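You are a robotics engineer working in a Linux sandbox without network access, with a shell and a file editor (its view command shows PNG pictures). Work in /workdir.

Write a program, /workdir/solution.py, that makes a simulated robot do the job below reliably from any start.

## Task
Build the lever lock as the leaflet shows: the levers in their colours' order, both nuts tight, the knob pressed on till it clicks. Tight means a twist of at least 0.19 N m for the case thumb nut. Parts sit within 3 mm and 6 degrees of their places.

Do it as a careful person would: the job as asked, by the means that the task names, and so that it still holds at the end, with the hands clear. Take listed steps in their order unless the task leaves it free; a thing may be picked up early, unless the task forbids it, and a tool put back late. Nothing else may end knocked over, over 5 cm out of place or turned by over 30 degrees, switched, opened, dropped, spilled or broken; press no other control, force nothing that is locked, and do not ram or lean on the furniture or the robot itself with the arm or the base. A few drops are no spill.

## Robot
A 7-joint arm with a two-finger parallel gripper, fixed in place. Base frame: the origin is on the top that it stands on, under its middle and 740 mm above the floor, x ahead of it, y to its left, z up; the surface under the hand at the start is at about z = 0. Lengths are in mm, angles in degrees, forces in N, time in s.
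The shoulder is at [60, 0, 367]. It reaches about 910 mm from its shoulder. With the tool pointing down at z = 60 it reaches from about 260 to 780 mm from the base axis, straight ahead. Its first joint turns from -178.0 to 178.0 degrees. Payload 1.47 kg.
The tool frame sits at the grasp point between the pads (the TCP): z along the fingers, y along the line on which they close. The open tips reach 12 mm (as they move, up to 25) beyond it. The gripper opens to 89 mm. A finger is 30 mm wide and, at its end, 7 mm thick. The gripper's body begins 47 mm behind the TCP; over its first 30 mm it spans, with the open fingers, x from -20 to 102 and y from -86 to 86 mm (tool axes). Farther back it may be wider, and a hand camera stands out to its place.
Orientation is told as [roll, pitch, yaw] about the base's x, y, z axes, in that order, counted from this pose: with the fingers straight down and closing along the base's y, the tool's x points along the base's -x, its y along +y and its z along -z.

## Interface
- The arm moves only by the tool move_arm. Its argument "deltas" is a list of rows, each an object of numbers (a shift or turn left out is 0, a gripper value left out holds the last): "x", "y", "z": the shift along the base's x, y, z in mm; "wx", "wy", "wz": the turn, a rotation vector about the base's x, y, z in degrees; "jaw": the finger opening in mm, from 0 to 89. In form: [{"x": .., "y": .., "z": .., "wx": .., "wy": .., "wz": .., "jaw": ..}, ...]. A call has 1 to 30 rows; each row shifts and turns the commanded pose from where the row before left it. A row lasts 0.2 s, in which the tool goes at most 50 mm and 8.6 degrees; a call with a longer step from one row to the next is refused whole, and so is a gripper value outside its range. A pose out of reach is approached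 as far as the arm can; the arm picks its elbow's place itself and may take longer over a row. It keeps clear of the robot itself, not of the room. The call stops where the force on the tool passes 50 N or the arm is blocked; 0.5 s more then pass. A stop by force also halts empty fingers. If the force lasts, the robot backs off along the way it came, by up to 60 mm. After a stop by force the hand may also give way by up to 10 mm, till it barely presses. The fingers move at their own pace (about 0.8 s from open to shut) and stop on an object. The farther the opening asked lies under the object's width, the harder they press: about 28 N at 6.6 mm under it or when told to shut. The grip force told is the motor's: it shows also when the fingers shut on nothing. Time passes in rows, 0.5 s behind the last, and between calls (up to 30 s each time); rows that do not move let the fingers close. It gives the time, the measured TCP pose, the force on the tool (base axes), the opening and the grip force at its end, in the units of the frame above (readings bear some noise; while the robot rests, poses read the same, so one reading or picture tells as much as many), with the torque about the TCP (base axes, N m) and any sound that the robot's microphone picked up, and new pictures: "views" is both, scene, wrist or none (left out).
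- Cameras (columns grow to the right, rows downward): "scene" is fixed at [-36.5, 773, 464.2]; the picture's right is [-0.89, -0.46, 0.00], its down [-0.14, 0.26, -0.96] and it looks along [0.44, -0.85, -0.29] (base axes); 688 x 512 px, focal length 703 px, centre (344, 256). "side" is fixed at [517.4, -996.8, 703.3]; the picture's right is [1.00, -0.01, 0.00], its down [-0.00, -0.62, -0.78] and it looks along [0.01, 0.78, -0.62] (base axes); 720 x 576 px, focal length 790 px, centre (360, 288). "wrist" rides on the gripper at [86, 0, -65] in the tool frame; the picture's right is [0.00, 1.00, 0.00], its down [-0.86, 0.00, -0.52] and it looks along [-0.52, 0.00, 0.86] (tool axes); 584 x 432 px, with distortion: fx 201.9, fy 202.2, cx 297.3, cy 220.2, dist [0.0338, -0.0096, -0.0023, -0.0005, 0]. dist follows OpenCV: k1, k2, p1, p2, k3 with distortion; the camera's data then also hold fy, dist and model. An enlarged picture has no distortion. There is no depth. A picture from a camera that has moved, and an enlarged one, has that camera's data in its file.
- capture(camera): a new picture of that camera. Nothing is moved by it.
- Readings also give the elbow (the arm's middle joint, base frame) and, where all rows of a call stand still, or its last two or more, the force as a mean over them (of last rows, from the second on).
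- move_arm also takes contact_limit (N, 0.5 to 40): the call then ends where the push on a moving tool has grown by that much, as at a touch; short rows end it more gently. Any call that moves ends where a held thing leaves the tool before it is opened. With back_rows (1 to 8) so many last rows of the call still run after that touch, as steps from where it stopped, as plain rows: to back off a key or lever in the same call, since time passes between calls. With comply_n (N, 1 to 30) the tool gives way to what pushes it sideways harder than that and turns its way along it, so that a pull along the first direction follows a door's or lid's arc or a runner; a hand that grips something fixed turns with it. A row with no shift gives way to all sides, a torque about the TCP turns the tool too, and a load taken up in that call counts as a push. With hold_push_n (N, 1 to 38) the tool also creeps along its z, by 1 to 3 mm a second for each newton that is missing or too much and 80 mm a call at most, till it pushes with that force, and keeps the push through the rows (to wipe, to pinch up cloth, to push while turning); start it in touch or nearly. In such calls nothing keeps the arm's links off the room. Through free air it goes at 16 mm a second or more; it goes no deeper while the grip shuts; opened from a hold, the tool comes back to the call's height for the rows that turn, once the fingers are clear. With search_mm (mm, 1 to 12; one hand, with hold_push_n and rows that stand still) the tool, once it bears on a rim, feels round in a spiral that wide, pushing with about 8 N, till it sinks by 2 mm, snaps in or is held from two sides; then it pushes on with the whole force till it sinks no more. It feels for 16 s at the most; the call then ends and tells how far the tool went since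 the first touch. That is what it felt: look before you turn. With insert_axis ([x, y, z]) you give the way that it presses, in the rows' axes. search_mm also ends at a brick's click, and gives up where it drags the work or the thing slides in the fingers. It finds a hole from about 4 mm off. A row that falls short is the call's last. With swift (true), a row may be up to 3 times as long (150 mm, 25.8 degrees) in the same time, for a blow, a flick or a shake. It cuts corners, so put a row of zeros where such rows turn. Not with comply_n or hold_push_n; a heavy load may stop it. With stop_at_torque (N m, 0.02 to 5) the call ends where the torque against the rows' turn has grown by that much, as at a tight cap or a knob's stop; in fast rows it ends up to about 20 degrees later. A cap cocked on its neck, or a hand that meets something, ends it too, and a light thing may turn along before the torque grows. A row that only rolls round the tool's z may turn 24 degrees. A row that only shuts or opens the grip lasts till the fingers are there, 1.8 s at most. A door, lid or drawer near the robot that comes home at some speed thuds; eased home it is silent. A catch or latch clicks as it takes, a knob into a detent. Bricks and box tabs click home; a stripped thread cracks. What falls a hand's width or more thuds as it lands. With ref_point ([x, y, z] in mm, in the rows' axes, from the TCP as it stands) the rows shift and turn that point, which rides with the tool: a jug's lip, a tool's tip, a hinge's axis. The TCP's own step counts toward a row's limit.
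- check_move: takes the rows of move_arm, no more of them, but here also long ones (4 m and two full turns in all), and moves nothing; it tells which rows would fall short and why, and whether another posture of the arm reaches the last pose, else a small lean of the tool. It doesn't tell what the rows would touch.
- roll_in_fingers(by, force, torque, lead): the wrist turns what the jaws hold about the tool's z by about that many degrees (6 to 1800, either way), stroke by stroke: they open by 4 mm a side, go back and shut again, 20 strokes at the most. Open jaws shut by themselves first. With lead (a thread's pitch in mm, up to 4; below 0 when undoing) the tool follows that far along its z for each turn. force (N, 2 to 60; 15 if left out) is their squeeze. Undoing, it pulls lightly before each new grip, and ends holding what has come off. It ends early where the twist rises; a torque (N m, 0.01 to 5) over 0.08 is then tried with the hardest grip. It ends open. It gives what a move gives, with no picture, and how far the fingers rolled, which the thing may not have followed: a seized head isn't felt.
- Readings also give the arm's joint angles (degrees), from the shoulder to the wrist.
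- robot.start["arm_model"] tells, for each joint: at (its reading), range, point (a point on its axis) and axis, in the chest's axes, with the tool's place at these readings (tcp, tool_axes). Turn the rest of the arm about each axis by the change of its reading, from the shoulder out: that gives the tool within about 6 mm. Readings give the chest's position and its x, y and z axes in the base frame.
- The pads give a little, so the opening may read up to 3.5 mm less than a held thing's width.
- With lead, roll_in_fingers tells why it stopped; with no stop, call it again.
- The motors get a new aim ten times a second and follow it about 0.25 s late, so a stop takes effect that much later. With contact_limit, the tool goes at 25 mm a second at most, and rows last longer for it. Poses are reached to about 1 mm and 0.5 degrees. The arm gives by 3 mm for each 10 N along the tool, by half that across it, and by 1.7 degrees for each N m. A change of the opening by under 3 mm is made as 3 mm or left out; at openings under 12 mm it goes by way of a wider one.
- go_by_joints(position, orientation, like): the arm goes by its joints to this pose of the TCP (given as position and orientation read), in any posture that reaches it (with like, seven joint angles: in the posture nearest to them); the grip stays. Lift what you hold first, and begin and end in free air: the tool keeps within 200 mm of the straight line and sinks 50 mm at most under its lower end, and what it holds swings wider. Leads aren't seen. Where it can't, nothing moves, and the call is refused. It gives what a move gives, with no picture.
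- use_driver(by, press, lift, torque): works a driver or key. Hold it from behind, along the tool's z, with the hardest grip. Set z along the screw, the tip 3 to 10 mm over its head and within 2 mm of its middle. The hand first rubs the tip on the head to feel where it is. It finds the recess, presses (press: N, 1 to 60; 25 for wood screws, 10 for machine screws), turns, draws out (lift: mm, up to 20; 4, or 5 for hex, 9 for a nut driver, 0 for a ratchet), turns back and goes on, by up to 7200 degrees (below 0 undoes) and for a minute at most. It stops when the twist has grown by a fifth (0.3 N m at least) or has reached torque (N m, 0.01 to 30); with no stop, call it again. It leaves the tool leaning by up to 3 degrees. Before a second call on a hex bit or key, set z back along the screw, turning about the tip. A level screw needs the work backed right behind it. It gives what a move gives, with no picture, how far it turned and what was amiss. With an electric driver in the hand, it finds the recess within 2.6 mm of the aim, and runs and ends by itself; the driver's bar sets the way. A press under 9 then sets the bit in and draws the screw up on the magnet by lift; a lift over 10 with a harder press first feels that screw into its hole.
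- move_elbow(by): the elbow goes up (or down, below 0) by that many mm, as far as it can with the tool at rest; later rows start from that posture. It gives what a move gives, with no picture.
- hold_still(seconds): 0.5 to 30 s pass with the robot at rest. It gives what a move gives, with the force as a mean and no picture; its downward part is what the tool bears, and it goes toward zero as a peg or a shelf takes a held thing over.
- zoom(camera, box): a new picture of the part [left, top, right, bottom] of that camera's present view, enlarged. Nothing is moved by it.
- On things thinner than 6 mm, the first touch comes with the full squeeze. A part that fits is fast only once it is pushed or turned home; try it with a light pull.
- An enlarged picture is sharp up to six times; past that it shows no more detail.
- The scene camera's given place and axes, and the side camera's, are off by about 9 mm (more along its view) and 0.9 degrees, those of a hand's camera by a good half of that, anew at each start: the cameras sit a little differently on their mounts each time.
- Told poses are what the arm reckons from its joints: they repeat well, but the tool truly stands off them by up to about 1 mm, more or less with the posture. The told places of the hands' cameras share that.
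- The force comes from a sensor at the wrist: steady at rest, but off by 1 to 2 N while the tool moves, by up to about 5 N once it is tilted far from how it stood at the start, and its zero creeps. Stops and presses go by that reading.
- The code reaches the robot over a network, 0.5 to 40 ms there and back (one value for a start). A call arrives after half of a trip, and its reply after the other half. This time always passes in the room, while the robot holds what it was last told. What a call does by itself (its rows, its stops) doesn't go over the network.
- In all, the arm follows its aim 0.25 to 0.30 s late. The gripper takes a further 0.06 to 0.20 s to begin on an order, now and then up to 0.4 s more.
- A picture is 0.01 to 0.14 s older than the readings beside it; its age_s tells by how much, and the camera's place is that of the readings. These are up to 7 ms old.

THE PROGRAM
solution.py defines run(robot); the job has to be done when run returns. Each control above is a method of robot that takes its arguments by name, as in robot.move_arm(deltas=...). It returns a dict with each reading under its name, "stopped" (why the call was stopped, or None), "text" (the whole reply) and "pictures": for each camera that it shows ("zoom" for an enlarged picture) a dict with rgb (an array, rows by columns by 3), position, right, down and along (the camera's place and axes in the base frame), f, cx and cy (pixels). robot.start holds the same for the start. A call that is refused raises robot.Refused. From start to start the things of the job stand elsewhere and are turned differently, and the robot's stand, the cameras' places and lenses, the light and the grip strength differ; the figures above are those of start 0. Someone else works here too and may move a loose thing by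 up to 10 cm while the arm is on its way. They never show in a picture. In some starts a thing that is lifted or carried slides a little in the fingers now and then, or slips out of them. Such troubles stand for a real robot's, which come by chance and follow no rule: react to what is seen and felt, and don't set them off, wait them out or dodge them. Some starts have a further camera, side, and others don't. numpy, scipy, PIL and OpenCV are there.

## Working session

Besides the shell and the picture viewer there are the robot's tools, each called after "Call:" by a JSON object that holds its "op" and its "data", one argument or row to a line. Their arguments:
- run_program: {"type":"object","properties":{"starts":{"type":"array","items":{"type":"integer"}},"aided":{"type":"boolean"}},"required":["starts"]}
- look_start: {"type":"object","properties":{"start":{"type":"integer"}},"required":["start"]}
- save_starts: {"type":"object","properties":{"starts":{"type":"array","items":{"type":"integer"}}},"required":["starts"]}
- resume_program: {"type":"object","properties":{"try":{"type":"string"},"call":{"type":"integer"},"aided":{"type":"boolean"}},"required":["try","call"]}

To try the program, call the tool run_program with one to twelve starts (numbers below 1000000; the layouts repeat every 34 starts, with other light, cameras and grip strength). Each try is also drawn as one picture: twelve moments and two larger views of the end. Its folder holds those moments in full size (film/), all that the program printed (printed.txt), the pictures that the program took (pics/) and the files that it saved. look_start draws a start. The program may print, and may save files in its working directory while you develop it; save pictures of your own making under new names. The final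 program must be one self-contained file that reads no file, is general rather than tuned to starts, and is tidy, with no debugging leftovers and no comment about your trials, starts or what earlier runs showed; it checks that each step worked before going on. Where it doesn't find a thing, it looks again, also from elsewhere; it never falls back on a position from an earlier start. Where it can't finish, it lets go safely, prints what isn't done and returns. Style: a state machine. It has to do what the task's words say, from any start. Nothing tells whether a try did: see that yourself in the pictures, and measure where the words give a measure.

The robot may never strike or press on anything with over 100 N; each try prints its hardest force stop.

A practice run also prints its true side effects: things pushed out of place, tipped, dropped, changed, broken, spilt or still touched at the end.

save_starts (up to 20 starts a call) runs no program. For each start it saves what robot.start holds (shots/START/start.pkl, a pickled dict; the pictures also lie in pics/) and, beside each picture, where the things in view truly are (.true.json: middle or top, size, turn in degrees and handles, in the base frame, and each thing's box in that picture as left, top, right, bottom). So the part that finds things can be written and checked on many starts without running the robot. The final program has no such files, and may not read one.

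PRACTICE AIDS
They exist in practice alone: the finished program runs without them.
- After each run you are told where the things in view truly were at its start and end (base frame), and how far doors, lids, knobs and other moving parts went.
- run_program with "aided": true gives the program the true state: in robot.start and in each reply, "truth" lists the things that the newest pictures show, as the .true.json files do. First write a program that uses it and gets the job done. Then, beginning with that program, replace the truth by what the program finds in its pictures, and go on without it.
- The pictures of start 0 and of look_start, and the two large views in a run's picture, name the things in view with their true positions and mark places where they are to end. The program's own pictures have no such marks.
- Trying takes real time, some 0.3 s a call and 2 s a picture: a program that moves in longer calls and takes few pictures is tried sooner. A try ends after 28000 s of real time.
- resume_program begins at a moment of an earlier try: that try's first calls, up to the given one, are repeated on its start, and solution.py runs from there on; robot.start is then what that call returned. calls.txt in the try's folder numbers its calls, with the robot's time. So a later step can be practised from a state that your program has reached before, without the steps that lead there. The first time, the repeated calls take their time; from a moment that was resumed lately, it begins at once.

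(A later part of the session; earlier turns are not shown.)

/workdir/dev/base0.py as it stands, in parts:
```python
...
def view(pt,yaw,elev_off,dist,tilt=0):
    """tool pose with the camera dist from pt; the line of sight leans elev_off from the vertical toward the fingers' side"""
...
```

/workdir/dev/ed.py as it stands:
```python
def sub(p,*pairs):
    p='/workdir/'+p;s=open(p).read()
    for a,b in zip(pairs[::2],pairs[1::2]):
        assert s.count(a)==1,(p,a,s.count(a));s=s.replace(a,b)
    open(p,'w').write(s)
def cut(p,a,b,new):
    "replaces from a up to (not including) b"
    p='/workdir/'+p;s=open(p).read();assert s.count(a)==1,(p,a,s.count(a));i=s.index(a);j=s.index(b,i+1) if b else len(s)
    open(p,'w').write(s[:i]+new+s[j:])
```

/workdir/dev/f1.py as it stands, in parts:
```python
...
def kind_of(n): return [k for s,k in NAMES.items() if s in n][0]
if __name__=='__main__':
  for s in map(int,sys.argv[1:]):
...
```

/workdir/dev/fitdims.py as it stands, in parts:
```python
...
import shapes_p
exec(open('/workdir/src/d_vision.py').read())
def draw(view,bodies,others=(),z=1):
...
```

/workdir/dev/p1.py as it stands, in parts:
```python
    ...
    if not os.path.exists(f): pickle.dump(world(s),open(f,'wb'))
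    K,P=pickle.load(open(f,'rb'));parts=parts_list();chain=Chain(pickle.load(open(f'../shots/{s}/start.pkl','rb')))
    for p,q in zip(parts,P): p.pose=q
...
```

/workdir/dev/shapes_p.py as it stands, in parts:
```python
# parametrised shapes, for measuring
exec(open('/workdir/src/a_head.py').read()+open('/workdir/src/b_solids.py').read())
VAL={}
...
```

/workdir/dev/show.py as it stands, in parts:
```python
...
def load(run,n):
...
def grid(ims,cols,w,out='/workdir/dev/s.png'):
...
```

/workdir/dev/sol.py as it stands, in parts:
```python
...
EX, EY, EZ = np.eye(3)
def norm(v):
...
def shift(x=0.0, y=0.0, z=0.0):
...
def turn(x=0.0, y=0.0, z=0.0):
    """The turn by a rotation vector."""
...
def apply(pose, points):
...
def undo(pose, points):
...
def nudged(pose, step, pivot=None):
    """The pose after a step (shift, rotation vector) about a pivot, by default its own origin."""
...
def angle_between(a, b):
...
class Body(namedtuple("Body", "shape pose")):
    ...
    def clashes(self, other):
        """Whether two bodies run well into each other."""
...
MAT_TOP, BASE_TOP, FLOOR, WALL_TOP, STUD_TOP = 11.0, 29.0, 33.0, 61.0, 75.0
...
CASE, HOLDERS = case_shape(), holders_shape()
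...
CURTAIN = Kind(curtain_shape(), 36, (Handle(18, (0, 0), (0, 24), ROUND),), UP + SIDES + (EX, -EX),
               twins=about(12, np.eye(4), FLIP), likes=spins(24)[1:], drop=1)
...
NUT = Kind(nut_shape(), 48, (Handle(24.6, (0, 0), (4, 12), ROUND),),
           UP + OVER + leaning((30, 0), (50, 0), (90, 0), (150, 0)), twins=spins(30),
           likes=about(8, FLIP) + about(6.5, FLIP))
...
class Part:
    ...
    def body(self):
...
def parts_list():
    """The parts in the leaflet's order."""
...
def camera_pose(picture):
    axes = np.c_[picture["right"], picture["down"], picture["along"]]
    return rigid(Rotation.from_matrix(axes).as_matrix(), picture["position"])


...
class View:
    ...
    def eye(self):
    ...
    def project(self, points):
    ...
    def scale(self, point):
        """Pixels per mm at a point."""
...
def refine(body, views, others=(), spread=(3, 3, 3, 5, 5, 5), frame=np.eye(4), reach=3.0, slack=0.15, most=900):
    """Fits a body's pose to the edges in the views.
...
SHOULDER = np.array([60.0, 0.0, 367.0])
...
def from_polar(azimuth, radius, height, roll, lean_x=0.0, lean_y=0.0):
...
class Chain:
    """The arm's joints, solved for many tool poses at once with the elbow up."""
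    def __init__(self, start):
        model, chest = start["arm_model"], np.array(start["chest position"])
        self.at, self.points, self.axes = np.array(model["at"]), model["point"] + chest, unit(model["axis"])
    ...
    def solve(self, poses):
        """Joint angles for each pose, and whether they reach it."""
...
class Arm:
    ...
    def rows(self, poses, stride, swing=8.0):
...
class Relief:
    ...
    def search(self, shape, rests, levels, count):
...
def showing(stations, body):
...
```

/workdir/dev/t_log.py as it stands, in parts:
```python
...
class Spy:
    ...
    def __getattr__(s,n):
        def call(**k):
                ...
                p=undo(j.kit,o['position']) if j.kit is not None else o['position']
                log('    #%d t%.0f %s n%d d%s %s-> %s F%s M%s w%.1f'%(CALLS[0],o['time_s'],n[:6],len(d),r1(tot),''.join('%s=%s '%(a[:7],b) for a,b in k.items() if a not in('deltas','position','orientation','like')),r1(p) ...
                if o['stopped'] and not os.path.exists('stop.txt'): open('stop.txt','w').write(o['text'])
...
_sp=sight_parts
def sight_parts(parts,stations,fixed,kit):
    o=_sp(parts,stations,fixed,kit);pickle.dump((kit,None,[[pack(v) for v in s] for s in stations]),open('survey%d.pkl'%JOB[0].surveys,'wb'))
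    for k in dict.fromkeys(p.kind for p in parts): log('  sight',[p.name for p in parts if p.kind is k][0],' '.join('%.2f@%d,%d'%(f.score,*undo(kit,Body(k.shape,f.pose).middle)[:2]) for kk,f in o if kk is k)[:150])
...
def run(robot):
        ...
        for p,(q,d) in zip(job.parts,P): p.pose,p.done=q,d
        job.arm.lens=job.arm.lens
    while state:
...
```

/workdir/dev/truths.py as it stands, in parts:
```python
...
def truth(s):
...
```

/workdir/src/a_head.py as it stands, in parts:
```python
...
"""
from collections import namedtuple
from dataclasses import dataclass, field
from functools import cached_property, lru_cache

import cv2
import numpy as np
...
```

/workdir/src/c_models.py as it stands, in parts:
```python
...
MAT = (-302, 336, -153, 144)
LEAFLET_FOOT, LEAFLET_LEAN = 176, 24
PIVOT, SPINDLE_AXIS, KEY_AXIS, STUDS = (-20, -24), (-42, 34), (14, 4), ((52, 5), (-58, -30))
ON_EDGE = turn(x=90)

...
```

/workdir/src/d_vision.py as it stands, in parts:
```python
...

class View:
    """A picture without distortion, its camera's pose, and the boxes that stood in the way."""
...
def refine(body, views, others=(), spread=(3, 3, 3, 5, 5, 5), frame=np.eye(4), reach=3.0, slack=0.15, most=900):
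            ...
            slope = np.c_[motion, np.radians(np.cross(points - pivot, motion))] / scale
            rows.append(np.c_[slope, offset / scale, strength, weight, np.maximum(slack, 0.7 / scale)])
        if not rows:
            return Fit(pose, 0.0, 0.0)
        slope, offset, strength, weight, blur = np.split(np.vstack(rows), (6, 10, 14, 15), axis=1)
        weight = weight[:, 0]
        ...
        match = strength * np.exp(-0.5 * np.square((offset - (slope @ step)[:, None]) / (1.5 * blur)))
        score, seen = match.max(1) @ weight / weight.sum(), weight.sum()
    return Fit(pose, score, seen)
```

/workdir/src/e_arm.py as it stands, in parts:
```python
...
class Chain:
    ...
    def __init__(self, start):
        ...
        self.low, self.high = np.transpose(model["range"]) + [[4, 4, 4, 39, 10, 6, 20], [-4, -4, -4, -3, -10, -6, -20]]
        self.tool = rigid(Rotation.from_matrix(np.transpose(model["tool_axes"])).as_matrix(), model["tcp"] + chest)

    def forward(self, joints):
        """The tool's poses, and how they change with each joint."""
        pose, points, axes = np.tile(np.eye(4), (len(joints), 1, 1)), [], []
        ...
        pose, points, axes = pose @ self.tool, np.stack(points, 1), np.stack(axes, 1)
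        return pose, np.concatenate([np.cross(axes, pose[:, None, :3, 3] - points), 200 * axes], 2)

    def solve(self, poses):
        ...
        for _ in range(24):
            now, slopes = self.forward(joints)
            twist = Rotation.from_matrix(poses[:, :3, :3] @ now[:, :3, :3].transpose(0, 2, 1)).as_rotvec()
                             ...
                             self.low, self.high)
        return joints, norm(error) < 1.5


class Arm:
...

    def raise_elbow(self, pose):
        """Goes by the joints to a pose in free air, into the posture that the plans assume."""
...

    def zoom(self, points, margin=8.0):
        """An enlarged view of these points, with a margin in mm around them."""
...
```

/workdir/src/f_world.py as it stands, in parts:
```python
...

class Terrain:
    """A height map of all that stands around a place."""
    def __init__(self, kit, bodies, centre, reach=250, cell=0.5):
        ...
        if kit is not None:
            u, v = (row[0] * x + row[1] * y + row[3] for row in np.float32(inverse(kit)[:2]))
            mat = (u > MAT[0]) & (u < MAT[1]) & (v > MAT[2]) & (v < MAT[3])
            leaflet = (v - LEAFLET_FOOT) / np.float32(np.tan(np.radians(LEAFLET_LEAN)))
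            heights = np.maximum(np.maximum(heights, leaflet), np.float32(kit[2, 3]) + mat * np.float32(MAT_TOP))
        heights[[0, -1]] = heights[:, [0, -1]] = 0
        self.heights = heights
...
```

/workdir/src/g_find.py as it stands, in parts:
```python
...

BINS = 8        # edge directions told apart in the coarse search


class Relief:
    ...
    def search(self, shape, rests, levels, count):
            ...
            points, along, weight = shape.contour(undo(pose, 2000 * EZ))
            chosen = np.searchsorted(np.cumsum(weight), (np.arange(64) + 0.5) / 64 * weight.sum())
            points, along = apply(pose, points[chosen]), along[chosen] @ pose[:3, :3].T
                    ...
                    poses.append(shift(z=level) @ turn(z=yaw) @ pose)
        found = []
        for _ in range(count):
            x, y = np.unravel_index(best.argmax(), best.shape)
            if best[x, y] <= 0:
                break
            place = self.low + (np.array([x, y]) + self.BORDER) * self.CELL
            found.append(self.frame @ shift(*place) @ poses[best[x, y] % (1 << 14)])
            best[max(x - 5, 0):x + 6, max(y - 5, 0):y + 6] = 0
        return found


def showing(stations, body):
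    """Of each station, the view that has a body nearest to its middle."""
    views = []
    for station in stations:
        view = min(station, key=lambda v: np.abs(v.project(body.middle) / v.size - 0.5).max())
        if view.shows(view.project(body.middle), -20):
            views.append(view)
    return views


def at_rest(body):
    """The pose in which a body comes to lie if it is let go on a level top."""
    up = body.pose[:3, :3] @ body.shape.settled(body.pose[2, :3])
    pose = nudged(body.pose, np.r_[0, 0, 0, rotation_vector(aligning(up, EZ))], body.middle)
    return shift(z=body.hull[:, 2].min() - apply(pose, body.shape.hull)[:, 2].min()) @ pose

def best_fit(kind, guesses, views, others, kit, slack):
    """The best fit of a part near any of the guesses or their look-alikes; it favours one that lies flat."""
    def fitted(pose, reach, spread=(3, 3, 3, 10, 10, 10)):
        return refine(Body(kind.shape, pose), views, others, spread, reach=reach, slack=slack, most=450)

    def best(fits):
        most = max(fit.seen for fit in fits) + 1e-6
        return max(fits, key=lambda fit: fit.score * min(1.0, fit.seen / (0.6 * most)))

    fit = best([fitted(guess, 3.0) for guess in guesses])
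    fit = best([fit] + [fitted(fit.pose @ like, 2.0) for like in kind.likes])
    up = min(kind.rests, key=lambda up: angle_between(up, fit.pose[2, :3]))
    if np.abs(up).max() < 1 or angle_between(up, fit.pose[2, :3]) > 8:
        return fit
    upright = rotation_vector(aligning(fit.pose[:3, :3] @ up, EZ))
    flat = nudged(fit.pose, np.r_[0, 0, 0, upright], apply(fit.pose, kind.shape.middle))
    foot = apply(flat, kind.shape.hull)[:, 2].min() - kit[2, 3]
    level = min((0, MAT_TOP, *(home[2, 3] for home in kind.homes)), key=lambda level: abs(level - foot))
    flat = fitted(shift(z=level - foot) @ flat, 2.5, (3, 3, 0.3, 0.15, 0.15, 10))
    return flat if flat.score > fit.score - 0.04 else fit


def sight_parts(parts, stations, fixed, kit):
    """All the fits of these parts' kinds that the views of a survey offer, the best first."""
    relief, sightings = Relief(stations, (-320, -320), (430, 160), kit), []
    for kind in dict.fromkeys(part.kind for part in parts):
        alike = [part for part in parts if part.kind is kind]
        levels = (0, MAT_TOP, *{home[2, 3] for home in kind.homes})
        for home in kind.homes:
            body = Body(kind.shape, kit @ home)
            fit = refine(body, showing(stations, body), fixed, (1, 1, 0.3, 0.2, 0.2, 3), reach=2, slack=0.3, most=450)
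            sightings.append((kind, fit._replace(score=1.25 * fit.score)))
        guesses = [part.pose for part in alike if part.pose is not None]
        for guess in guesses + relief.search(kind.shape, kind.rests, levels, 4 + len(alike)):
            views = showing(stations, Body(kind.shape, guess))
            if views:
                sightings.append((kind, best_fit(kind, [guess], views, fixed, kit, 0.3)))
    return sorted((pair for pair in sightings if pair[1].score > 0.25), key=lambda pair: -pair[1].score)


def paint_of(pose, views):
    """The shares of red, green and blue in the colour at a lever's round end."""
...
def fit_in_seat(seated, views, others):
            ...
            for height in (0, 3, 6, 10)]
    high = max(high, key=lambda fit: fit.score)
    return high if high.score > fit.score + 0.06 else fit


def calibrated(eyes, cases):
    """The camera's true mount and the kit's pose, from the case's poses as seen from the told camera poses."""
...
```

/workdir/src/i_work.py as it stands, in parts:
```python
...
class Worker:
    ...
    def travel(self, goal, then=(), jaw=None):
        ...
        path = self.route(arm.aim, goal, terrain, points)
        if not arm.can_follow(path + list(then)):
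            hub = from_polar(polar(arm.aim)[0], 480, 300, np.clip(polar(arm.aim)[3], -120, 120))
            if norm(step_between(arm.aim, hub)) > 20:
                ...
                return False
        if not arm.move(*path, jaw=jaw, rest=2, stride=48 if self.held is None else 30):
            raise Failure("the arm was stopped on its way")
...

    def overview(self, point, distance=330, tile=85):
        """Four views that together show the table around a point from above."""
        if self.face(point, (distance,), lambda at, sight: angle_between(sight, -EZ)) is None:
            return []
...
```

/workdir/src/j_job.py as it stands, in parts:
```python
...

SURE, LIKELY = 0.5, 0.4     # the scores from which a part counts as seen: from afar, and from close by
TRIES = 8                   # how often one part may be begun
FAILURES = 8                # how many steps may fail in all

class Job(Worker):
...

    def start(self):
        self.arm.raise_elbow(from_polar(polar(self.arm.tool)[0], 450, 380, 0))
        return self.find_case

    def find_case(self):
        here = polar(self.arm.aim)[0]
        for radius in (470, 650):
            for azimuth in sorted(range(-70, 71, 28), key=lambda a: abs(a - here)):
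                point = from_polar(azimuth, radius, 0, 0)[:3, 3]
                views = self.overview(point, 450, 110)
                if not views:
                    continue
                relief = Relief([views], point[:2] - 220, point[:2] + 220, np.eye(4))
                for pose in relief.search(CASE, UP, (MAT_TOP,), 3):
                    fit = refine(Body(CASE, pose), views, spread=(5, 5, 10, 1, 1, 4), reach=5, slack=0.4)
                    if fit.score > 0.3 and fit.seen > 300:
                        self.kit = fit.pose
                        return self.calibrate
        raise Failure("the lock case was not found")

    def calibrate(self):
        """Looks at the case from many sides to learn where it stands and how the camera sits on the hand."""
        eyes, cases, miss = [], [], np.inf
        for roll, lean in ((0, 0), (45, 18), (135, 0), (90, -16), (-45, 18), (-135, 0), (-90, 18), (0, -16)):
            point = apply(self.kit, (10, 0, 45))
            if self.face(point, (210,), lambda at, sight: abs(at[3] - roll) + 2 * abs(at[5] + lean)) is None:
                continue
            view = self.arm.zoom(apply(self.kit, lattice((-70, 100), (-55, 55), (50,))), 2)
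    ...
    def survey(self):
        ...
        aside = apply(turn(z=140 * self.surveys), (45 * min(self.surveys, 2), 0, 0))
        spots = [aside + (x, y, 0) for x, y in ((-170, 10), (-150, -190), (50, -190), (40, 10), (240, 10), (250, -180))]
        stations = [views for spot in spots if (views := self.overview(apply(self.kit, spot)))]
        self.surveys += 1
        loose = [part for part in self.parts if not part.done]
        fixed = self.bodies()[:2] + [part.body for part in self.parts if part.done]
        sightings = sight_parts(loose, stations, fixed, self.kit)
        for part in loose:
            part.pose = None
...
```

View /workdir/dev/s.png

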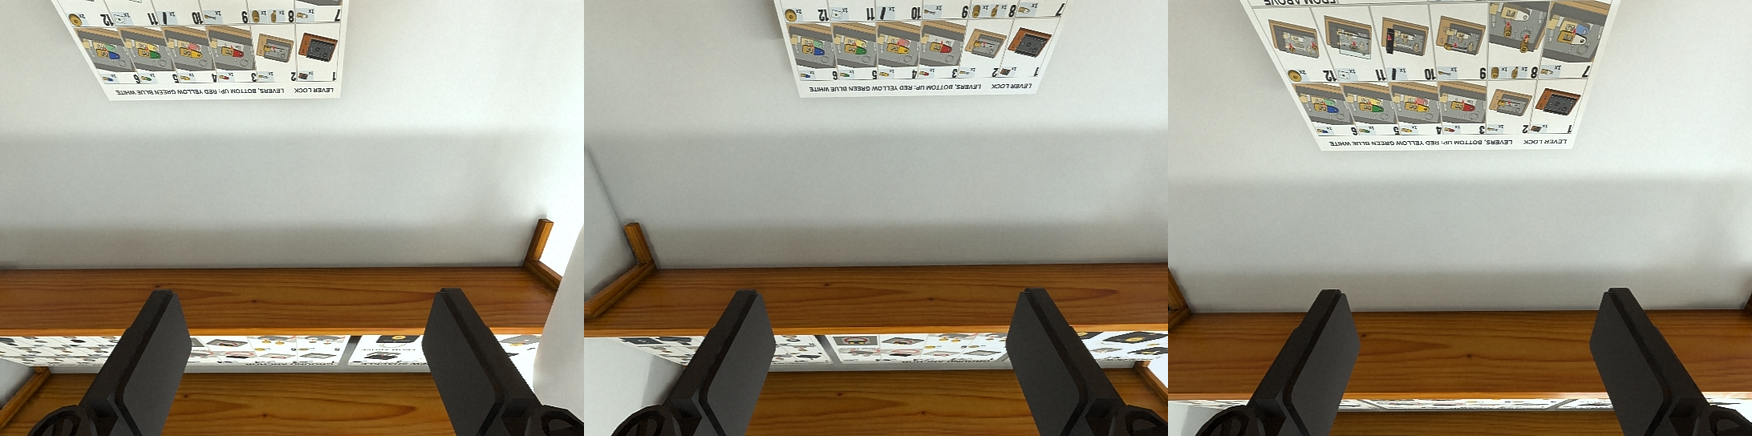

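```bash
cd /workdir/dev; python3 - <<'EOF'
from util import *
o=[]
for s in range(34):
    T=truth(s);sp=[t for t in T if 'spindle' in t['name']][0];K=shift(*sp['centre'][:2])@turn(z=sp['yaw'])@shift(-46,120)
    d=pickle.load(open(f'../shots/{s}/start.pkl','rb'))
    o.append('%d:%d sh%s tcp%s'%(s,sp['yaw'],undo(K,SHOULDER)[:2].astype(int).tolist(),undo(K,d['position']).astype(int).tolist()))
print(' | '.join(o).replace(', ',','))
m=d['arm_model'];c=Chain(d);j=c.solve([from_polar(0,450,200,0)])[0];print(j.round(),np.round(m['range']).tolist())
pose=np.eye(4)
for a,p,ax in zip(j[0]-c.at,c.points,c.axes):
    print(apply(pose,p).round(),end=' ');pose=pose@nudged(np.eye(4),np.r_[0,0,0,ax*a],p)
EOF
grep -h 'sight keep\|best_fit None' ../runs/012_start9/log.txt | cut -c1-160;  grep -h 'best_fit None' ../runs/012_start[017]/log.txt | cut -c1-160
```

```text
0:-45 sh[-471,-223] tcp[-188,63,263] | 1:-45 sh[-421,-173] tcp[-86,-365,343] | 2:0 sh[-404,-215] tcp[-57,6,336] | 3:-45 sh[-421,-122] tcp[9,-320,288] | 4:-45 sh[-471,-223] tcp[-140,-264,324] | 5:-45 sh[-471,-172] tcp[-204,167,315] | 6:-45 sh[-421,-122] tcp[53,-153,309] | 7:-45 sh[-471,-272] tcp[-209,33,260] | 8:-45 sh[-421,-173] tcp[10,-142,316] | 9:-45 sh[-421,-122] tcp[-107,130,280] | 10:-45 sh[-471,-172] tcp[-162,86,320] | 11:-45 sh[-421,-173] tcp[0,51,274] | 12:-45 sh[-471,-71] tcp[-222,244,268] | 13:-45 sh[-371,-172] tcp[-92,118,295] | 14:-45 sh[-421,-173] tcp[-151,125,265] | 15:-45 sh[-421,-72] tcp[43,-37,364] | 16:-45 sh[-371,-222] tcp[-222,127,365] | 17:-45 sh[-371,-172] tcp[0,-280,270] | 18:-45 sh[-371,-172] tcp[-29,-269,272] | 19:-45 sh[-471,-122] tcp[-137,104,309] | 20:0 sh[-354,-265] tcp[9,-68,314] | 21:-45 sh[-422,-272] tcp[-16,-348,345] | 22:-45 sh[-320,-222] tcp[-38,63,289] | 23:-45 sh[-421,-72] tcp[-76,-2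,296] | 24:0 sh[-354,-315] tcp[-90,-9,286] | 25:-45 sh[-421,-72] tcp[-146,221,280] | 26:-45 sh[-521,-173] tcp[-140,-328,295] | 27:0 sh[-404,-315] tcp[-18,-188,289] | 28:-45 sh[-471,-122] tcp[-71,-9,330] | 29:-45 sh[-371,-222] tcp[-44,13,363] | 30:-45 sh[-421,-72] tcp[-99,169,292] | 31:-45 sh[-371,-222] tcp[-31,-4,345] | 32:-45 sh[-371,-172] tcp[-234,176,308] | 33:0 sh[-354,-265] tcp[0,-259,334]
[[ -0.   7.   0. 131.   0.  42.  -0.]] [[-175.0, 175.0], [-116.0, 118.0], [-175.0, 175.0], [-3.0, 181.0], [-175.0, 175.0], [-95.0, 178.0], [-175.0, 175.0]]
[ 60.   0. 367.] [ 60.   0. 367.] [ 96.  -0. 658.] [149.  -0. 651.] [434.  -0. 447.] [434.  -0. 447.] [510.  -0. 350.]   sight keep 0.39@73,152 0.37@121,153 0.37@87,150 0.36@95,147 0.36@106,147
  F0 best_fit None score 0.32 seen 454 moved [-11.9 10.7 12.4 -27.1 -116.9 129.2] at [61.7 162.9 20.5] tilt 2.5
  F1 best_fit None score 0.36 seen 441 moved [-15.7 8.0 12.2 16.7 1.4 -172.3] at [106.0 161.8 21.8] tilt 2.4
  F2 best_fit None score 0.33 seen 585 moved [-17.3 12.9 5.7 -9.7 -162.7 11.3] at [70.3 163.3 17.6] tilt 88.0
  F3 best_fit None score 0.22 seen 573 moved [-21.9 -0.3 -1.8 -7.1 -168.2 5.4] at [73.5 146.8 17.6] tilt 177.2
  F4 best_fit None score 0.31 seen 478 moved [-8.1 18.4 -6.4 -17.1 -116.0 131.7] at [98.3 165.5 12.2] tilt 1.2
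  sight keep 0.42@136,150 0.39@128,149 0.39@102,149 0.38@109,148 0.38@119,148
  sight keep 0.80@-72,-12 0.59@263,-174 0.49@-29,-54 0.47@22,-55 0.42@100,164 0.31@60,-51
  F0 best_fit None score 0.54 seen 266 moved [-0.1 -0.2 0.0 -0.0 0.1 0.4] at [322.0 -45.6 33.2] tilt 0.1
```

```bash
cd /workdir/dev; cat > f2.py <<'EOF'
# sightings against the truth: * true, others false (after clash filtering); f2.py FILE...
from util import *
from f1 import kind_of
import re
from multiprocessing import Pool
def one(f):
    cv2.setNumThreads(1)
    s=int(re.search(r'start(\d+)',f)[1])%34;d=pickle.load(open(f,'rb'));K=d[0];S=[[unpack(p) for p in st] for st in d[2] if st];T=truth(s);parts=parts_list();fixed=[Body(CASE,K),Body(HOLDERS,K)]
    t=time.time();o=sight_parts(parts,S,fixed,K);t=time.time()-t;taken=[];good={};bad={}
    for k,fit in o:
        b=Body(k.shape,fit.pose)
        if any(b.clashes(x) for x in fixed+taken): continue
        n=[p.name for p in parts if p.kind is k][0].replace('red ','').replace('first ','')[:4]
        m=[x for x in T if kind_of(x['name']) is k and norm(b.middle-x['centre'])<5]
        if m:
            taken.append(b);e=abs(angle_between(fit.pose[:3,2],EZ)-m[0]['tilt']);e=min(e,abs(angle_between(fit.pose[:3,2],-EZ)-m[0]['tilt'])) if k is CURTAIN else e
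            good.setdefault(n,[]).append((fit.score,'?%d'%e if e>8 else ''))
        else: bad.setdefault(n,fit.score)
    miss=[x['name'] for x in T if not any(norm(b.middle-x['centre'])<5 for b in taken)]
    return '%2d %2ds '%(s,t)+' '.join('%s %02d%s/%02d'%(n,100*min(good.get(n,[(0,)]))[0],''.join(g[1] for g in good.get(n,[])),100*bad.get(n,0)) for n in 'dead leve foll curt latc keep cove nut spin knob key'.split())+(' MISS %s'%miss if miss else '')
if __name__=='__main__':
    with Pool(2) as p:
        for l in p.imap(one,sys.argv[1:]): print(l,flush=True)
EOF
python3 build.py >/dev/null; export OMP_NUM_THREADS=1 OPENBLAS_NUM_THREADS=1; python3 f2.py ../runs/010*/survey.pkl ../runs/012_start[19]/survey1.pkl
```

```text
10 15s dead 90/37 leve 68/41 foll 63/42 curt 66/00 latc 53?8/00 keep 56/00 cove 82/00 nut 52?12/00 spin 75/00 knob 62/00 key 69/00
13 15s dead 84/42 leve 57/00 foll 61/00 curt 57/00 latc 57/27 keep 00/41 cove 73/00 nut 59?8/00 spin 64/00 knob 00/35 key 60/26 MISS ['bolt keep', 'door knob']
14 13s dead 83/00 leve 63/25 foll 57/39 curt 00/00 latc 55/00 keep 00/00 cove 69/00 nut 60?18/00 spin 59/00 knob 55/00 key 57/00 MISS ['key curtain', 'bolt keep']
21 14s dead 73/28 leve 68/59 foll 57/00 curt 64/29 latc 56/29 keep 60/00 cove 79/00 nut 55/34 spin 60/00 knob 57/00 key 61/27
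22 14s dead 84/00 leve 60/00 foll 55/00 curt 58/00 latc 65/27 keep 56/00 cove 66/00 nut 60/00 spin 61/25 knob 46/00 key 57/26
24 14s dead 88/29 leve 66/34 foll 00/00 curt 67/44 latc 62/00 keep 64/00 cove 80/00 nut 71/30 spin 76/35 knob 62/00 key 70/26 MISS ['latch follower']
25 13s dead 58/54 leve 64/56 foll 60/00 curt 58/00 latc 58/32 keep 60/50 cove 76/00 nut 63/00 spin 65/00 knob 49/00 key 66/00
28 14s dead 85/32 leve 70/56 foll 67/35 curt 61/00 latc 75/44 keep 00/46 cove 82/00 nut 59?178/00 spin 74/00 knob 57/00 key 67/00 MISS ['bolt keep']
 1 13s dead 88/00 leve 65/00 foll 63/38 curt 63/00 latc 55/00 keep 57/38 cove 78/00 nut 65?10/00 spin 70/00 knob 59/00 key 67/00
 9 13s dead 82/00 leve 61/00 foll 56/00 curt 53/00 latc 54/00 keep 00/38 cove 71/00 nut 60?18/00 spin 62/00 knob 47/00 key 57/00 MISS ['bolt keep']
```

```bash
cd /workdir/dev; cat > f3.py <<'EOF'
from show import *
ims=[]
for a in sys.argv[1:]:
    run,name=a.split(':');f=sorted(glob.glob(f'../runs/{run}/survey*.pkl'))[0];s=int(run.split('start')[1])%34
    d=pickle.load(open(f,'rb'));K=d[0];S=[[unpack(p) for p in st] for st in d[2] if st]
    t=max([t for t in truth(s) if name in t['name']],key=lambda t:t['tilt']);c=np.array(t['centre'],float);print(a,undo(K,c).round(),t['tilt'],t['foot_top_z'])
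    V=showing(S,Body(NUT.shape,shift(*c)));V=sorted(V,key=lambda v:norm(v.eye-c))[:2]
    for v in (V*2)[:2]:
        p=v.project(c);r=v.scale(c)*(max(t['size'])/2+25);M=np.array([[r/150,0,p[0]-r*1.35],[0,r/150,p[1]-r]])
        im=cv2.warpAffine(v.rgb[...,::-1],M,(405,300),flags=cv2.INTER_CUBIC|cv2.WARP_INVERSE_MAP);cv2.putText(im,'%d %s n%d'%(s,name,len(V)),(4,26),0,.8,(255,255,0),2);ims.append(im)
grid(ims,4,380)
EOF
python3 f3.py 010_start13:keep 010_start13:knob 010_start14:curtain 010_start14:keep 010_start24:follower 010_start28:keep 012_start9:keep 010_start28:nut
```

```text
010_start13:keep [ 255. -179.   24.] 8 [0.0, 48.0]
010_start13:knob [409. -50.  21.] 173 [-5.0, 47.0]
010_start14:curtain [ 313. -175.    9.] 90 [-4.0, 21.0]
010_start14:keep [ 231. -195.   22.] 7 [0.0, 45.0]
010_start24:follower [ 344. -109.   19.] 20 [-1.0, 38.0]
010_start28:keep [ 205. -205.   22.] 6 [0.0, 44.0]
012_start9:keep [ 263. -175.   24.] 8 [0.0, 47.0]
010_start28:nut [  11. -186.    7.] 180 [0.0, 13.0]
```

View /workdir/dev/s.png

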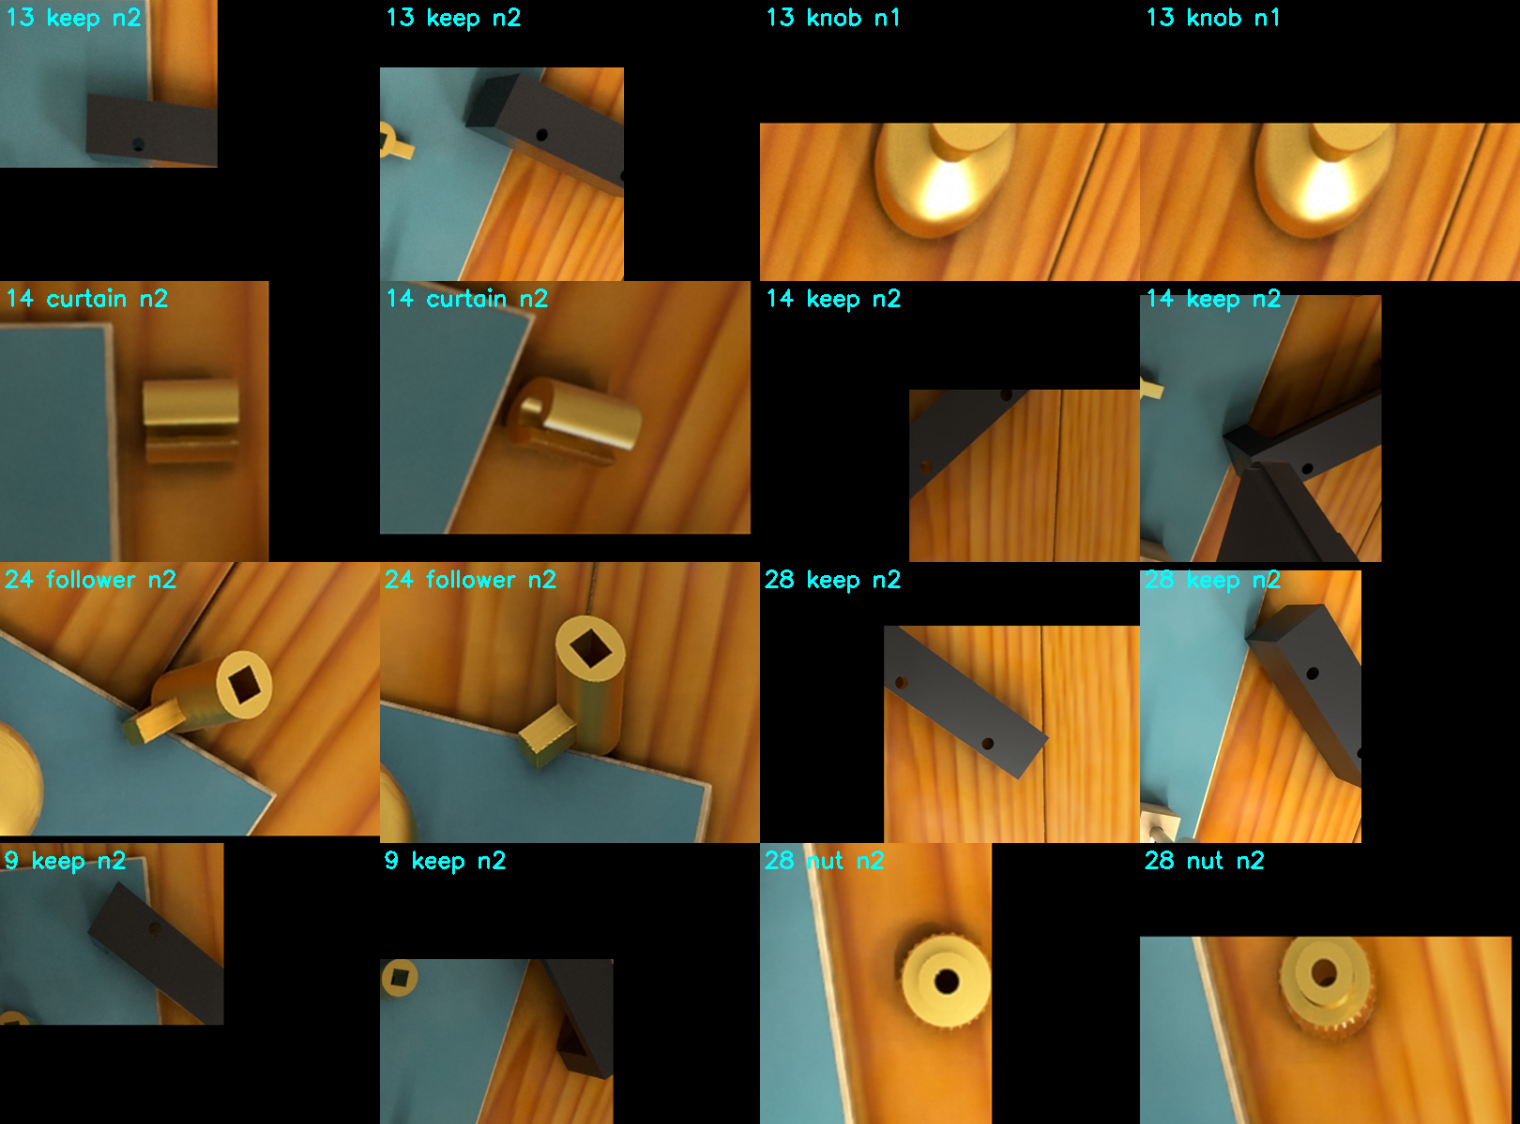

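```bash
cd /workdir/dev; python3 - <<'EOF'
from ed import *
cut('src/g_find.py','def showing(','def at_rest','''def showing(stations, body):
    """Of each station, the fewest views that show all that it saw of a body."""
    views = []
    for station in stations:
        shown = np.array([view.shows(view.project(body.hull)) for view in station])
        for _ in range(2):
            best = shown.sum(1).argmax()
            if shown[best].mean() > 0.1:
                views.append(station[best])
                shown &= ~shown[best]
    return views


''')
sub('src/g_find.py','''            chosen = np.searchsorted(np.cumsum(weight)''','''            weight = evened(weight, along @ pose[:3, :3].T)
            chosen = np.searchsorted(np.cumsum(weight)''',
'''            best[max(x - 5, 0):x + 6, max(y - 5, 0):y + 6] = 0''','''            cv2.circle(best, (int(y), int(x)), int(max(0.5 * shape.radius, 9) / self.CELL), 0, -1)''',
'levels, 4 + len(alike))','levels, 6 + len(alike))')
sub('src/d_vision.py','''class View:''','''def evened(weight, directions):
    """Weights under which the many points of a long straight edge count for less."""
    angle = np.arctan2(directions[:, 1], directions[:, 0])
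    return weight / (np.cos(angle[:, None] - np.arange(12) * np.pi / 12) ** 16
                     @ np.bincount(np.int32(np.round(angle * 12 / np.pi)) % 12, weight, 12) + 0.1 * weight.sum()) ** 0.7


class View:''','''            rows.append(np.c_[slope, offset / scale, strength, weight, np.maximum(slack, 0.7 / scale)])''','''            even = evened(weight, normals)
            rows.append(np.c_[slope, offset / scale, strength, weight, np.maximum(slack, 0.7 / scale),
                              even * weight.sum() / even.sum()])''','''        slope, offset, strength, weight, blur = np.split(np.vstack(rows), (6, 10, 14, 15), axis=1)''','''        slope, offset, strength, weight, blur, even = np.split(np.vstack(rows), (6, 10, 14, 15, 16), axis=1)''',
'match.max(1) @ weight / weight.sum(), weight.sum()','match.max(1) @ even[:, 0] / weight.sum(), weight.sum()')
EOF
python3 build.py >/dev/null; export OMP_NUM_THREADS=1 OPENBLAS_NUM_THREADS=1; python3 f2.py ../runs/010*/survey.pkl ../runs/012_start[19]/survey1.pkl
```

```text
10 19s dead 85/31 leve 68/00 foll 63/36 curt 68/00 latc 52?8/28 keep 59/32 cove 81/00 nut 49/31 spin 76/00 knob 62/00 key 69/00
13 18s dead 79/40 leve 57/00 foll 62/00 curt 59/29 latc 54/00 keep 00/31 cove 73/00 nut 60?8/00 spin 66/26 knob 00/00 key 60/00 MISS ['bolt keep', 'door knob']
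14 18s dead 79/26 leve 63/00 foll 57/00 curt 00/29 latc 49/00 keep 54/00 cove 68/00 nut 61?18/70 spin 60/00 knob 56/00 key 56/00 MISS ['key curtain']
21 18s dead 72/00 leve 69/00 foll 56/00 curt 64/00 latc 53/26 keep 57/39 cove 80/00 nut 56/34 spin 64/31 knob 56/00 key 61/00
22 18s dead 78/00 leve 56/00 foll 55/00 curt 61/27 latc 60/27 keep 55/00 cove 67/00 nut 60/26 spin 66/35 knob 46/00 key 57/00
24 19s dead 82/00 leve 65/00 foll 00/00 curt 69/00 latc 61/00 keep 60/00 cove 81/00 nut 71/30 spin 77/37 knob 63/00 key 70/00 MISS ['latch follower']
25 16s dead 61/41 leve 63/00 foll 60/00 curt 60/00 latc 56/00 keep 58/42 cove 76/00 nut 64/00 spin 64/00 knob 48/00 key 65/00
28 17s dead 81/00 leve 70/00 foll 67/00 curt 63/00 latc 61/34 keep 62/40 cove 83/00 nut 59?178/00 spin 77/37 knob 57/00 key 67/00
 1 17s dead 83/34 leve 66/00 foll 64/27 curt 66/00 latc 53/00 keep 58/31 cove 78/00 nut 66?10/00 spin 70/00 knob 60/00 key 65/00
 9 17s dead 78/00 leve 61/00 foll 56/00 curt 56/28 latc 51/28 keep 43/28 cove 71/00 nut 60?18/33 spin 62/00 knob 47/00 key 57/00
```

```bash
cd /workdir/dev; cat > f4.py <<'EOF'
# f4.py RUN:name ... : raw relief candidates of one kind
from show import *
from f1 import kind_of
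for a in sys.argv[1:]:
    run,name=a.split(':');f=sorted(glob.glob(f'../runs/{run}/survey*.pkl'))[0];s=int(run.split('start')[1])%34
    d=pickle.load(open(f,'rb'));K=d[0];S=[[unpack(p) for p in st] for st in d[2] if st];fixed=[Body(CASE,K),Body(HOLDERS,K)]
    t=max([t for t in truth(s) if name in t['name']],key=lambda t:t['tilt']);c=np.array(t['centre'],float);k=kind_of(t['name'])
    R=Relief(S,(-320,-320),(430,160),K);out=[]
    for i,g in enumerate(R.search(k.shape,k.rests,(0,MAT_TOP),25)):
        b=Body(k.shape,g);near=norm((b.middle-c)[:2])<15
        if near or i<8:
            f=best_fit(k,[g],showing(S,b),fixed,K,.3);out.append('%s%d:%d,%d/%d>%.2f'%('*' if near else '',i,*undo(K,b.middle)[:2],angle_between(g[:3,2],EZ),f.score)+('(%s t%d)'%((Body(k.shape,f.pose).middle-c).round(),angle_between(f.pose[:3,2],EZ)) if near else ''))
    print(a,' '.join(out))
EOF
python3 f4.py 010_start13:keep 010_start14:curtain 010_start24:follower 012_start9:keep 010_start14:nut
```

```text
010_start13:keep 0:102,11/90>0.43 1:-145,-100/89>0.32 2:-70,11/89>0.67 3:133,144/90>0.31 4:80,147/179>0.30 5:-28,-51/89>0.42 6:-46,-240/89>0.25 *7:257,-180/90>0.53([-0. -0.  0.] t7)
010_start14:curtain 0:-238,-118/90>0.24 1:-153,-130/89>0.40 2:-144,-132/89>0.44 3:-226,-9/90>0.38 4:-237,-9/90>0.30 5:-261,-4/89>0.30 6:52,-121/89>0.45 7:-263,-120/89>0.34 *9:313,-174/89>0.51([-0. -0.  0.] t90)
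010_start24:follower 0:-230,-9/89>0.36 1:-229,-58/89>0.33 2:-149,-59/89>0.24 3:-147,-72/90>0.36 4:45,-122/89>0.23 5:-225,53/89>0.44 6:-149,-132/89>0.23 7:22,5/179>0.50 *11:347,-111/0>0.70([-0. -0.  0.] t19) *13:350,-122/179>0.52([  1. -11.  -1.] t160)
012_start9:keep 0:102,11/90>0.39 1:-146,-101/89>0.34 2:-71,11/89>0.61 *3:261,-174/89>0.43([ 1. -0. -1.] t7) 4:93,148/0>0.27 5:-147,-70/89>0.25 6:123,149/0>0.28 7:61,-52/90>0.31
010_start14:nut 0:-103,-123/0>0.61 *1:-8,-291/30>0.72([-3. -2. -1.] t18) 2:-273,-4/0>0.34 3:-271,-61/30>0.20 4:-271,53/30>0.23 5:-273,-120/0>0.36 6:-177,11/89>0.37 *7:-9,-282/29>0.70([ 2.  3. 11.] t7)
```

```bash
cd /workdir/dev; python3 - <<'EOF'
from ed import *
cut('src/g_find.py','''        found = []
        for _ in range(count):''','def showing(','''        for _ in range(count):
            x, y = np.unravel_index(best.argmax(), best.shape)
            if best[x, y] <= 0:
                return
            place = self.low + (np.array([x, y]) + self.BORDER) * self.CELL
            yield self.frame @ shift(*place) @ poses[best[x, y] % (1 << 14)]
            cv2.circle(best, (int(y), int(x)), int(max(0.4 * shape.radius, 9) / self.CELL), 0, -1)


''')
cut('src/g_find.py','def best_fit(','def paint_of','''def best_fit(kind, guesses, views, others, kit, slack):
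    """The best fit of a part near any of the guesses or their look-alikes; it favours one that lies flat."""
    terrain = Terrain(kit, others, apply(guesses[0], kind.shape.middle), kind.shape.radius + 45, 1.5)

    def fitted(pose, reach, spread=(3, 3, 3, 10, 10, 10)):
        fit = refine(Body(kind.shape, pose), views, others, spread, reach=reach, slack=slack, most=450)
        skin = apply(fit.pose, kind.shape.skin)
        sunk = (ground(kit, skin[:, 0], skin[:, 1], 2) - skin[:, 2]).max()
        afloat = terrain.lifts([np.eye(4)], skin)[0, 3]
        return fit._replace(score=fit.score * np.exp(-max(sunk - 1, -afloat - 1, 0) / (50 * slack)))

    def best(fits):
        most = max(fit.seen for fit in fits) + 1e-6
        return max(fits, key=lambda fit: fit.score * min(1.0, fit.seen / (0.6 * most)))

    fit = best([fitted(guess, 3.0) for guess in guesses])
    fit = best([fit] + [fitted(fit.pose @ like, 2.0) for like in kind.likes])
    up = min(kind.rests, key=lambda up: angle_between(up, fit.pose[2, :3]))
    if np.abs(up).max() < 1 or angle_between(up, fit.pose[2, :3]) > 8:
        return fit
    upright = rotation_vector(aligning(fit.pose[:3, :3] @ up, EZ))
    flat = nudged(fit.pose, np.r_[0, 0, 0, upright], apply(fit.pose, kind.shape.middle))
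    foot = apply(flat, kind.shape.hull)[:, 2].min() - kit[2, 3]
    level = min((0, MAT_TOP, *(home[2, 3] for home in kind.homes)), key=lambda level: abs(level - foot))
    if abs(level - foot) > 4:
        return fit
    flat = fitted(shift(z=level - foot) @ flat, 2.5, (3, 3, 0.3, 0.15, 0.15, 10))
    return flat if flat.score > fit.score - 0.04 else fit


def sight_parts(parts, stations, fixed, kit, thorough):
    """The fits of these parts' kinds that the views of a survey offer, the best first."""
    sightings, sure = [], []

    def note(kind, fit):
        sightings.append((kind, fit))
        body = Body(kind.shape, fit.pose)
        if fit.score > SURE + 0.05 and not any(body.clashes(other) for other in fixed + sure):
            sure.append(body)

    wanted = Counter(part.kind for part in parts)
    for kind in wanted:
        known = [part.pose for part in parts if part.kind is kind and part.pose is not None]
        for pose in [kit @ home for home in kind.homes] + known:
            body = Body(kind.shape, pose)
            fit = refine(body, showing(stations, body), fixed, (1, 1, 0.3, 0.2, 0.2, 3), reach=2, slack=0.3, most=450)
            note(kind, fit._replace(score=1.2 * fit.score))
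    relief = Relief(stations, *WORK_PLACE[thorough], kit)
    for kind, count in wanted.items():
        count -= sum(body.shape is kind.shape for body in sure)
        if count <= 0:
            continue
        levels = (0, MAT_TOP, *{home[2, 3] for home in kind.homes}) + thorough * (22, FLOOR, 42, 52, WALL_TOP + 4)
        found = (Body(kind.shape, pose) for pose in relief.search(kind.shape, kind.rests, levels, 60))
        for body in islice((body for body in found if not any(map(body.clashes, fixed + sure))), 4 + count):
            note(kind, best_fit(kind, [body.pose], showing(stations, body), fixed + sure, kit, 0.3))
    return sorted((pair for pair in sightings if pair[1].score > 0.25), key=lambda pair: -pair[1].score)


''')
sub('src/g_find.py','BINS = 8        # edge directions told apart in the coarse search','''BINS = 8                    # edge directions told apart in the coarse search
SURE, LIKELY = 0.5, 0.4     # the scores from which a part counts as seen: from afar, and from close by
WORK_PLACE = (((-320, -340), (450, 165)), ((-420, -420), (520, 175)))     # searched at first, and thoroughly''',
'''    high = max(high, key=lambda fit: fit.score)
''','''    high = max([fit] + [f for f in high if f.pose[2, 3] > seated.pose[2, 3] - 0.8], key=lambda fit: fit.score)
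''')
sub('src/a_head.py','import namedtuple','import Counter, namedtuple','import cached_property, lru_cache\n','import cached_property, lru_cache\nfrom itertools import islice\n')
sub('src/f_world.py','''            u, v = (row[0] * x + row[1] * y + row[3] for row in np.float32(inverse(kit)[:2]))
            mat = (u > MAT[0]) & (u < MAT[1]) & (v > MAT[2]) & (v < MAT[3])
            leaflet = (v - LEAFLET_FOOT) / np.float32(np.tan(np.radians(LEAFLET_LEAN)))
            heights = np.maximum(np.maximum(heights, leaflet), np.float32(kit[2, 3]) + mat * np.float32(MAT_TOP))
''','''            heights = np.maximum(heights, ground(kit, x, y))
''','class Terrain:','''def ground(kit, x, y, inset=0):
    """The height of the table, the mat or the leaflet at these places."""
    u, v = (row[0] * x + row[1] * y + row[3] for row in np.float32(inverse(kit)[:2]))
    mat = (u > MAT[0] + inset) & (u < MAT[1] - inset) & (v > MAT[2] + inset) & (v < MAT[3] - inset)
    leaflet = (v - LEAFLET_FOOT - 3 * inset) / np.float32(np.tan(np.radians(LEAFLET_LEAN)))
    return np.maximum(leaflet, np.float32(kit[2, 3]) + mat * np.float32(MAT_TOP))


class Terrain:''')
sub('src/c_models.py','LEAFLET_FOOT, LEAFLET_LEAN = 176, 24\n','LEAFLET_FOOT, LEAFLET_LEAN = 176, 24\nSHELF_FRONT, SHELF_BOTTOM = 170, 668        # the shelf on the wall behind the leaflet\n')
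sub('src/e_arm.py','''        self.tool = rigid(Rotation.from_matrix(np.transpose(model["tool_axes"])).as_matrix(), model["tcp"] + chest)
''','''        self.tool = rigid(Rotation.from_matrix(np.transpose(model["tool_axes"])).as_matrix(), model["tcp"] + chest)
        self.kit = None
''','''"""The tool's poses, and how they change with each joint."""''','''"""The tool's poses, how they change with each joint, and where the joints are."""''',
'200 * axes], 2)\n','200 * axes], 2), points\n','now, slopes = self.forward(joints)','now, slopes, places = self.forward(joints)',
'''        return joints, norm(error) < 1.5
''','''        return joints, (norm(error) < 1.5) & self.under_shelf(places)

    def under_shelf(self, places):
        """Whether the forearm and the wrist keep off the shelf."""
        if self.kit is None:
            return True
        limb = undo(self.kit, np.vstack([np.linspace(places[:, 3], places[:, 5], 8), places[None, :, 6]]))
        return (norm(np.maximum((SHELF_FRONT, SHELF_BOTTOM) - limb[..., 1:], 0)) > 85).all(0)
''')
cut('src/e_arm.py','    def raise_elbow(','    def zoom(','''    def raise_elbow(self):
        """Brings the arm into the posture that the plans assume, with the tool at rest."""
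        if abs(self.reading["joint angles"][2]) > 12:
            self.reading = self.robot.move_elbow(by=250)

''')
cut('src/i_work.py','''        if not arm.can_follow(path + list(then)):
            hub''','''        if not arm.move(*path, jaw=jaw''','''        if not arm.chain.solve(path)[1].all():
            return False
        if not arm.can_follow(path + list(then)):
            arm.raise_elbow()
            if not arm.can_follow(path + list(then)):
                return False
''')
sub('src/i_work.py','def overview(self, point, distance=330, tile=85):','def overview(self, point, tile=100):','self.face(point, (distance,), lambda at, sight: angle_between(sight, -EZ))','self.face(point, (330, 290), lambda at, sight: angle_between(sight, -EZ) + (380 - at[2]) / 3)')
cut('src/j_job.py','    def start(','    def calibrate','''    def start(self):
        """Draws the hand in, away from whatever may stand around, and turns it to the middle of its range."""
        arm = self.arm
        at = polar(arm.aim)
        at[3] += 360 * round((arm.reading["joint angles"][6] - at[3]) / 360)
        inside = np.r_[np.clip(at[0], -70, 10), 370, 300, at[3], 0, 0]
        way = np.vstack([np.linspace(at, inside, 4), np.linspace(inside, inside * (1, 1, 1, 0, 0, 0), 5)])
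        arm.move(*(from_polar(*at) for at in way))
        arm.raise_elbow()
        return self.find_case

    def find_case(self):
        arm = self.arm
        for azimuth in (-10, -40, 20):
            way = np.linspace(polar(arm.aim), (azimuth, 360, 300, 0, 0, -25), 4)
            arm.move(*(from_polar(*at) for at in way), jaw=WIDE_OPEN, rest=2)
            spots = [apply(shift(SHOULDER[0]) @ turn(z=azimuth), spot) for spot in lattice((350, 560), (-280, 0, 280), (0,))]
            views = [arm.zoom(spot, 130) for spot in spots]
            relief = Relief([views], (250, -450), (750, 450), np.eye(4))
            for pose in relief.search(CASE, UP, (MAT_TOP,), 3):
                fit = refine(Body(CASE, pose), views, spread=(5, 5, 10, 1, 1, 4), reach=5, slack=0.4)
                if fit.score > 0.3 and fit.seen > 300:
                    self.kit = arm.chain.kit = fit.pose
                    return self.calibrate
        raise Failure("the lock case was not found")

''')
sub('src/j_job.py',"SURE, LIKELY = 0.5, 0.4     # the scores from which a part counts as seen: from afar, and from close by\n","",
'((-170, 10), (-150, -190), (50, -190), (40, 10), (240, 10), (250, -180))]','SURVEY]',"FAILURES = 8 ","SURVEY = ((-170, 10), (-150, -200), (60, -210), (60, 10), (290, 0), (290, -190))\nFAILURES = 8 ",
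'''        self.surveys += 1
        loose''','''        loose''','sightings = sight_parts(loose, stations, fixed, self.kit)\n','sightings = sight_parts(loose, stations, fixed, self.kit, self.surveys > 0)\n        self.surveys += 1\n')
sub('dev/t_log.py','def sight_parts(parts,stations,fixed,kit):\n    o=_sp(parts,stations,fixed,kit)','def sight_parts(parts,stations,fixed,kit,th):\n    o=_sp(parts,stations,fixed,kit,th)',"job.arm.lens=job.arm.lens","job.arm.chain.kit=job.kit",
"r1(o['wrist_torque'],2),o['width'])","r1(o['wrist_torque'],2),o['width'])+(' j'+r1(o['joint angles'],0).replace('.0','') if n=='move_elbow' or CALLS[0]<6 else '')")
sub('dev/f2.py','sight_parts(parts,S,fixed,K)','sight_parts(parts,S,fixed,K,False)')
EOF
python3 build.py >/dev/null; export OMP_NUM_THREADS=1 OPENBLAS_NUM_THREADS=1; python3 f2.py ../runs/010*/survey.pkl ../runs/012_start[19]/survey1.pkl
cat > t_stop.py <<'EOF'
_np=Job.next_part
def next_part(s):
    return None
Job.next_part=next_part
EOF
python3 build.py t_log.py t_stop.py
```

```text
10 12s dead 82/00 leve 66/00 foll 63/00 curt 68/25 latc 49?8/30 keep 59/31 cove 78/00 nut 49/39 spin 73/00 knob 62/00 key 66/00
13 11s dead 76/00 leve 55/00 foll 62/00 curt 59/00 latc 54/00 keep 57/27 cove 70/00 nut 60/34 spin 63/00 knob 00/00 key 57/00 MISS ['door knob']
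14 11s dead 76/00 leve 60/00 foll 57/28 curt 48/00 latc 49/00 keep 54/00 cove 66/00 nut 61?18/69 spin 58/00 knob 56/00 key 53/00
21 10s dead 69/00 leve 66/00 foll 56/00 curt 64/27 latc 53/00 keep 58/00 cove 77/00 nut 56/00 spin 61/00 knob 56/00 key 58/00
22 11s dead 75/00 leve 54/00 foll 55/00 curt 61/32 latc 60/00 keep 55/00 cove 64/00 nut 60/27 spin 63/00 knob 46/00 key 55/00
24 10s dead 79/00 leve 62/00 foll 50?139/60 curt 69/27 latc 61/27 keep 61/40 cove 78/00 nut 72/34 spin 74/00 knob 64/00 key 67/00
25 13s dead 61/00 leve 61/00 foll 60/00 curt 60/00 latc 56/00 keep 58/00 cove 72/00 nut 64/32 spin 62/00 knob 48/00 key 63/00
28 10s dead 78/00 leve 68/00 foll 67/00 curt 63/40 latc 61/00 keep 62/41 cove 79/00 nut 58/29 spin 74/00 knob 26?12/00 key 64/00
 1 10s dead 80/00 leve 63/00 foll 64/00 curt 66/00 latc 53/00 keep 58/27 cove 75/00 nut 66/00 spin 68/00 knob 59/00 key 63/00
 9 10s dead 75/00 leve 59/00 foll 56/00 curt 56/43 latc 51/00 keep 43/00 cove 68/00 nut 60?9/00 spin 60/00 knob 47/00 key 55/00
1912 lines
```

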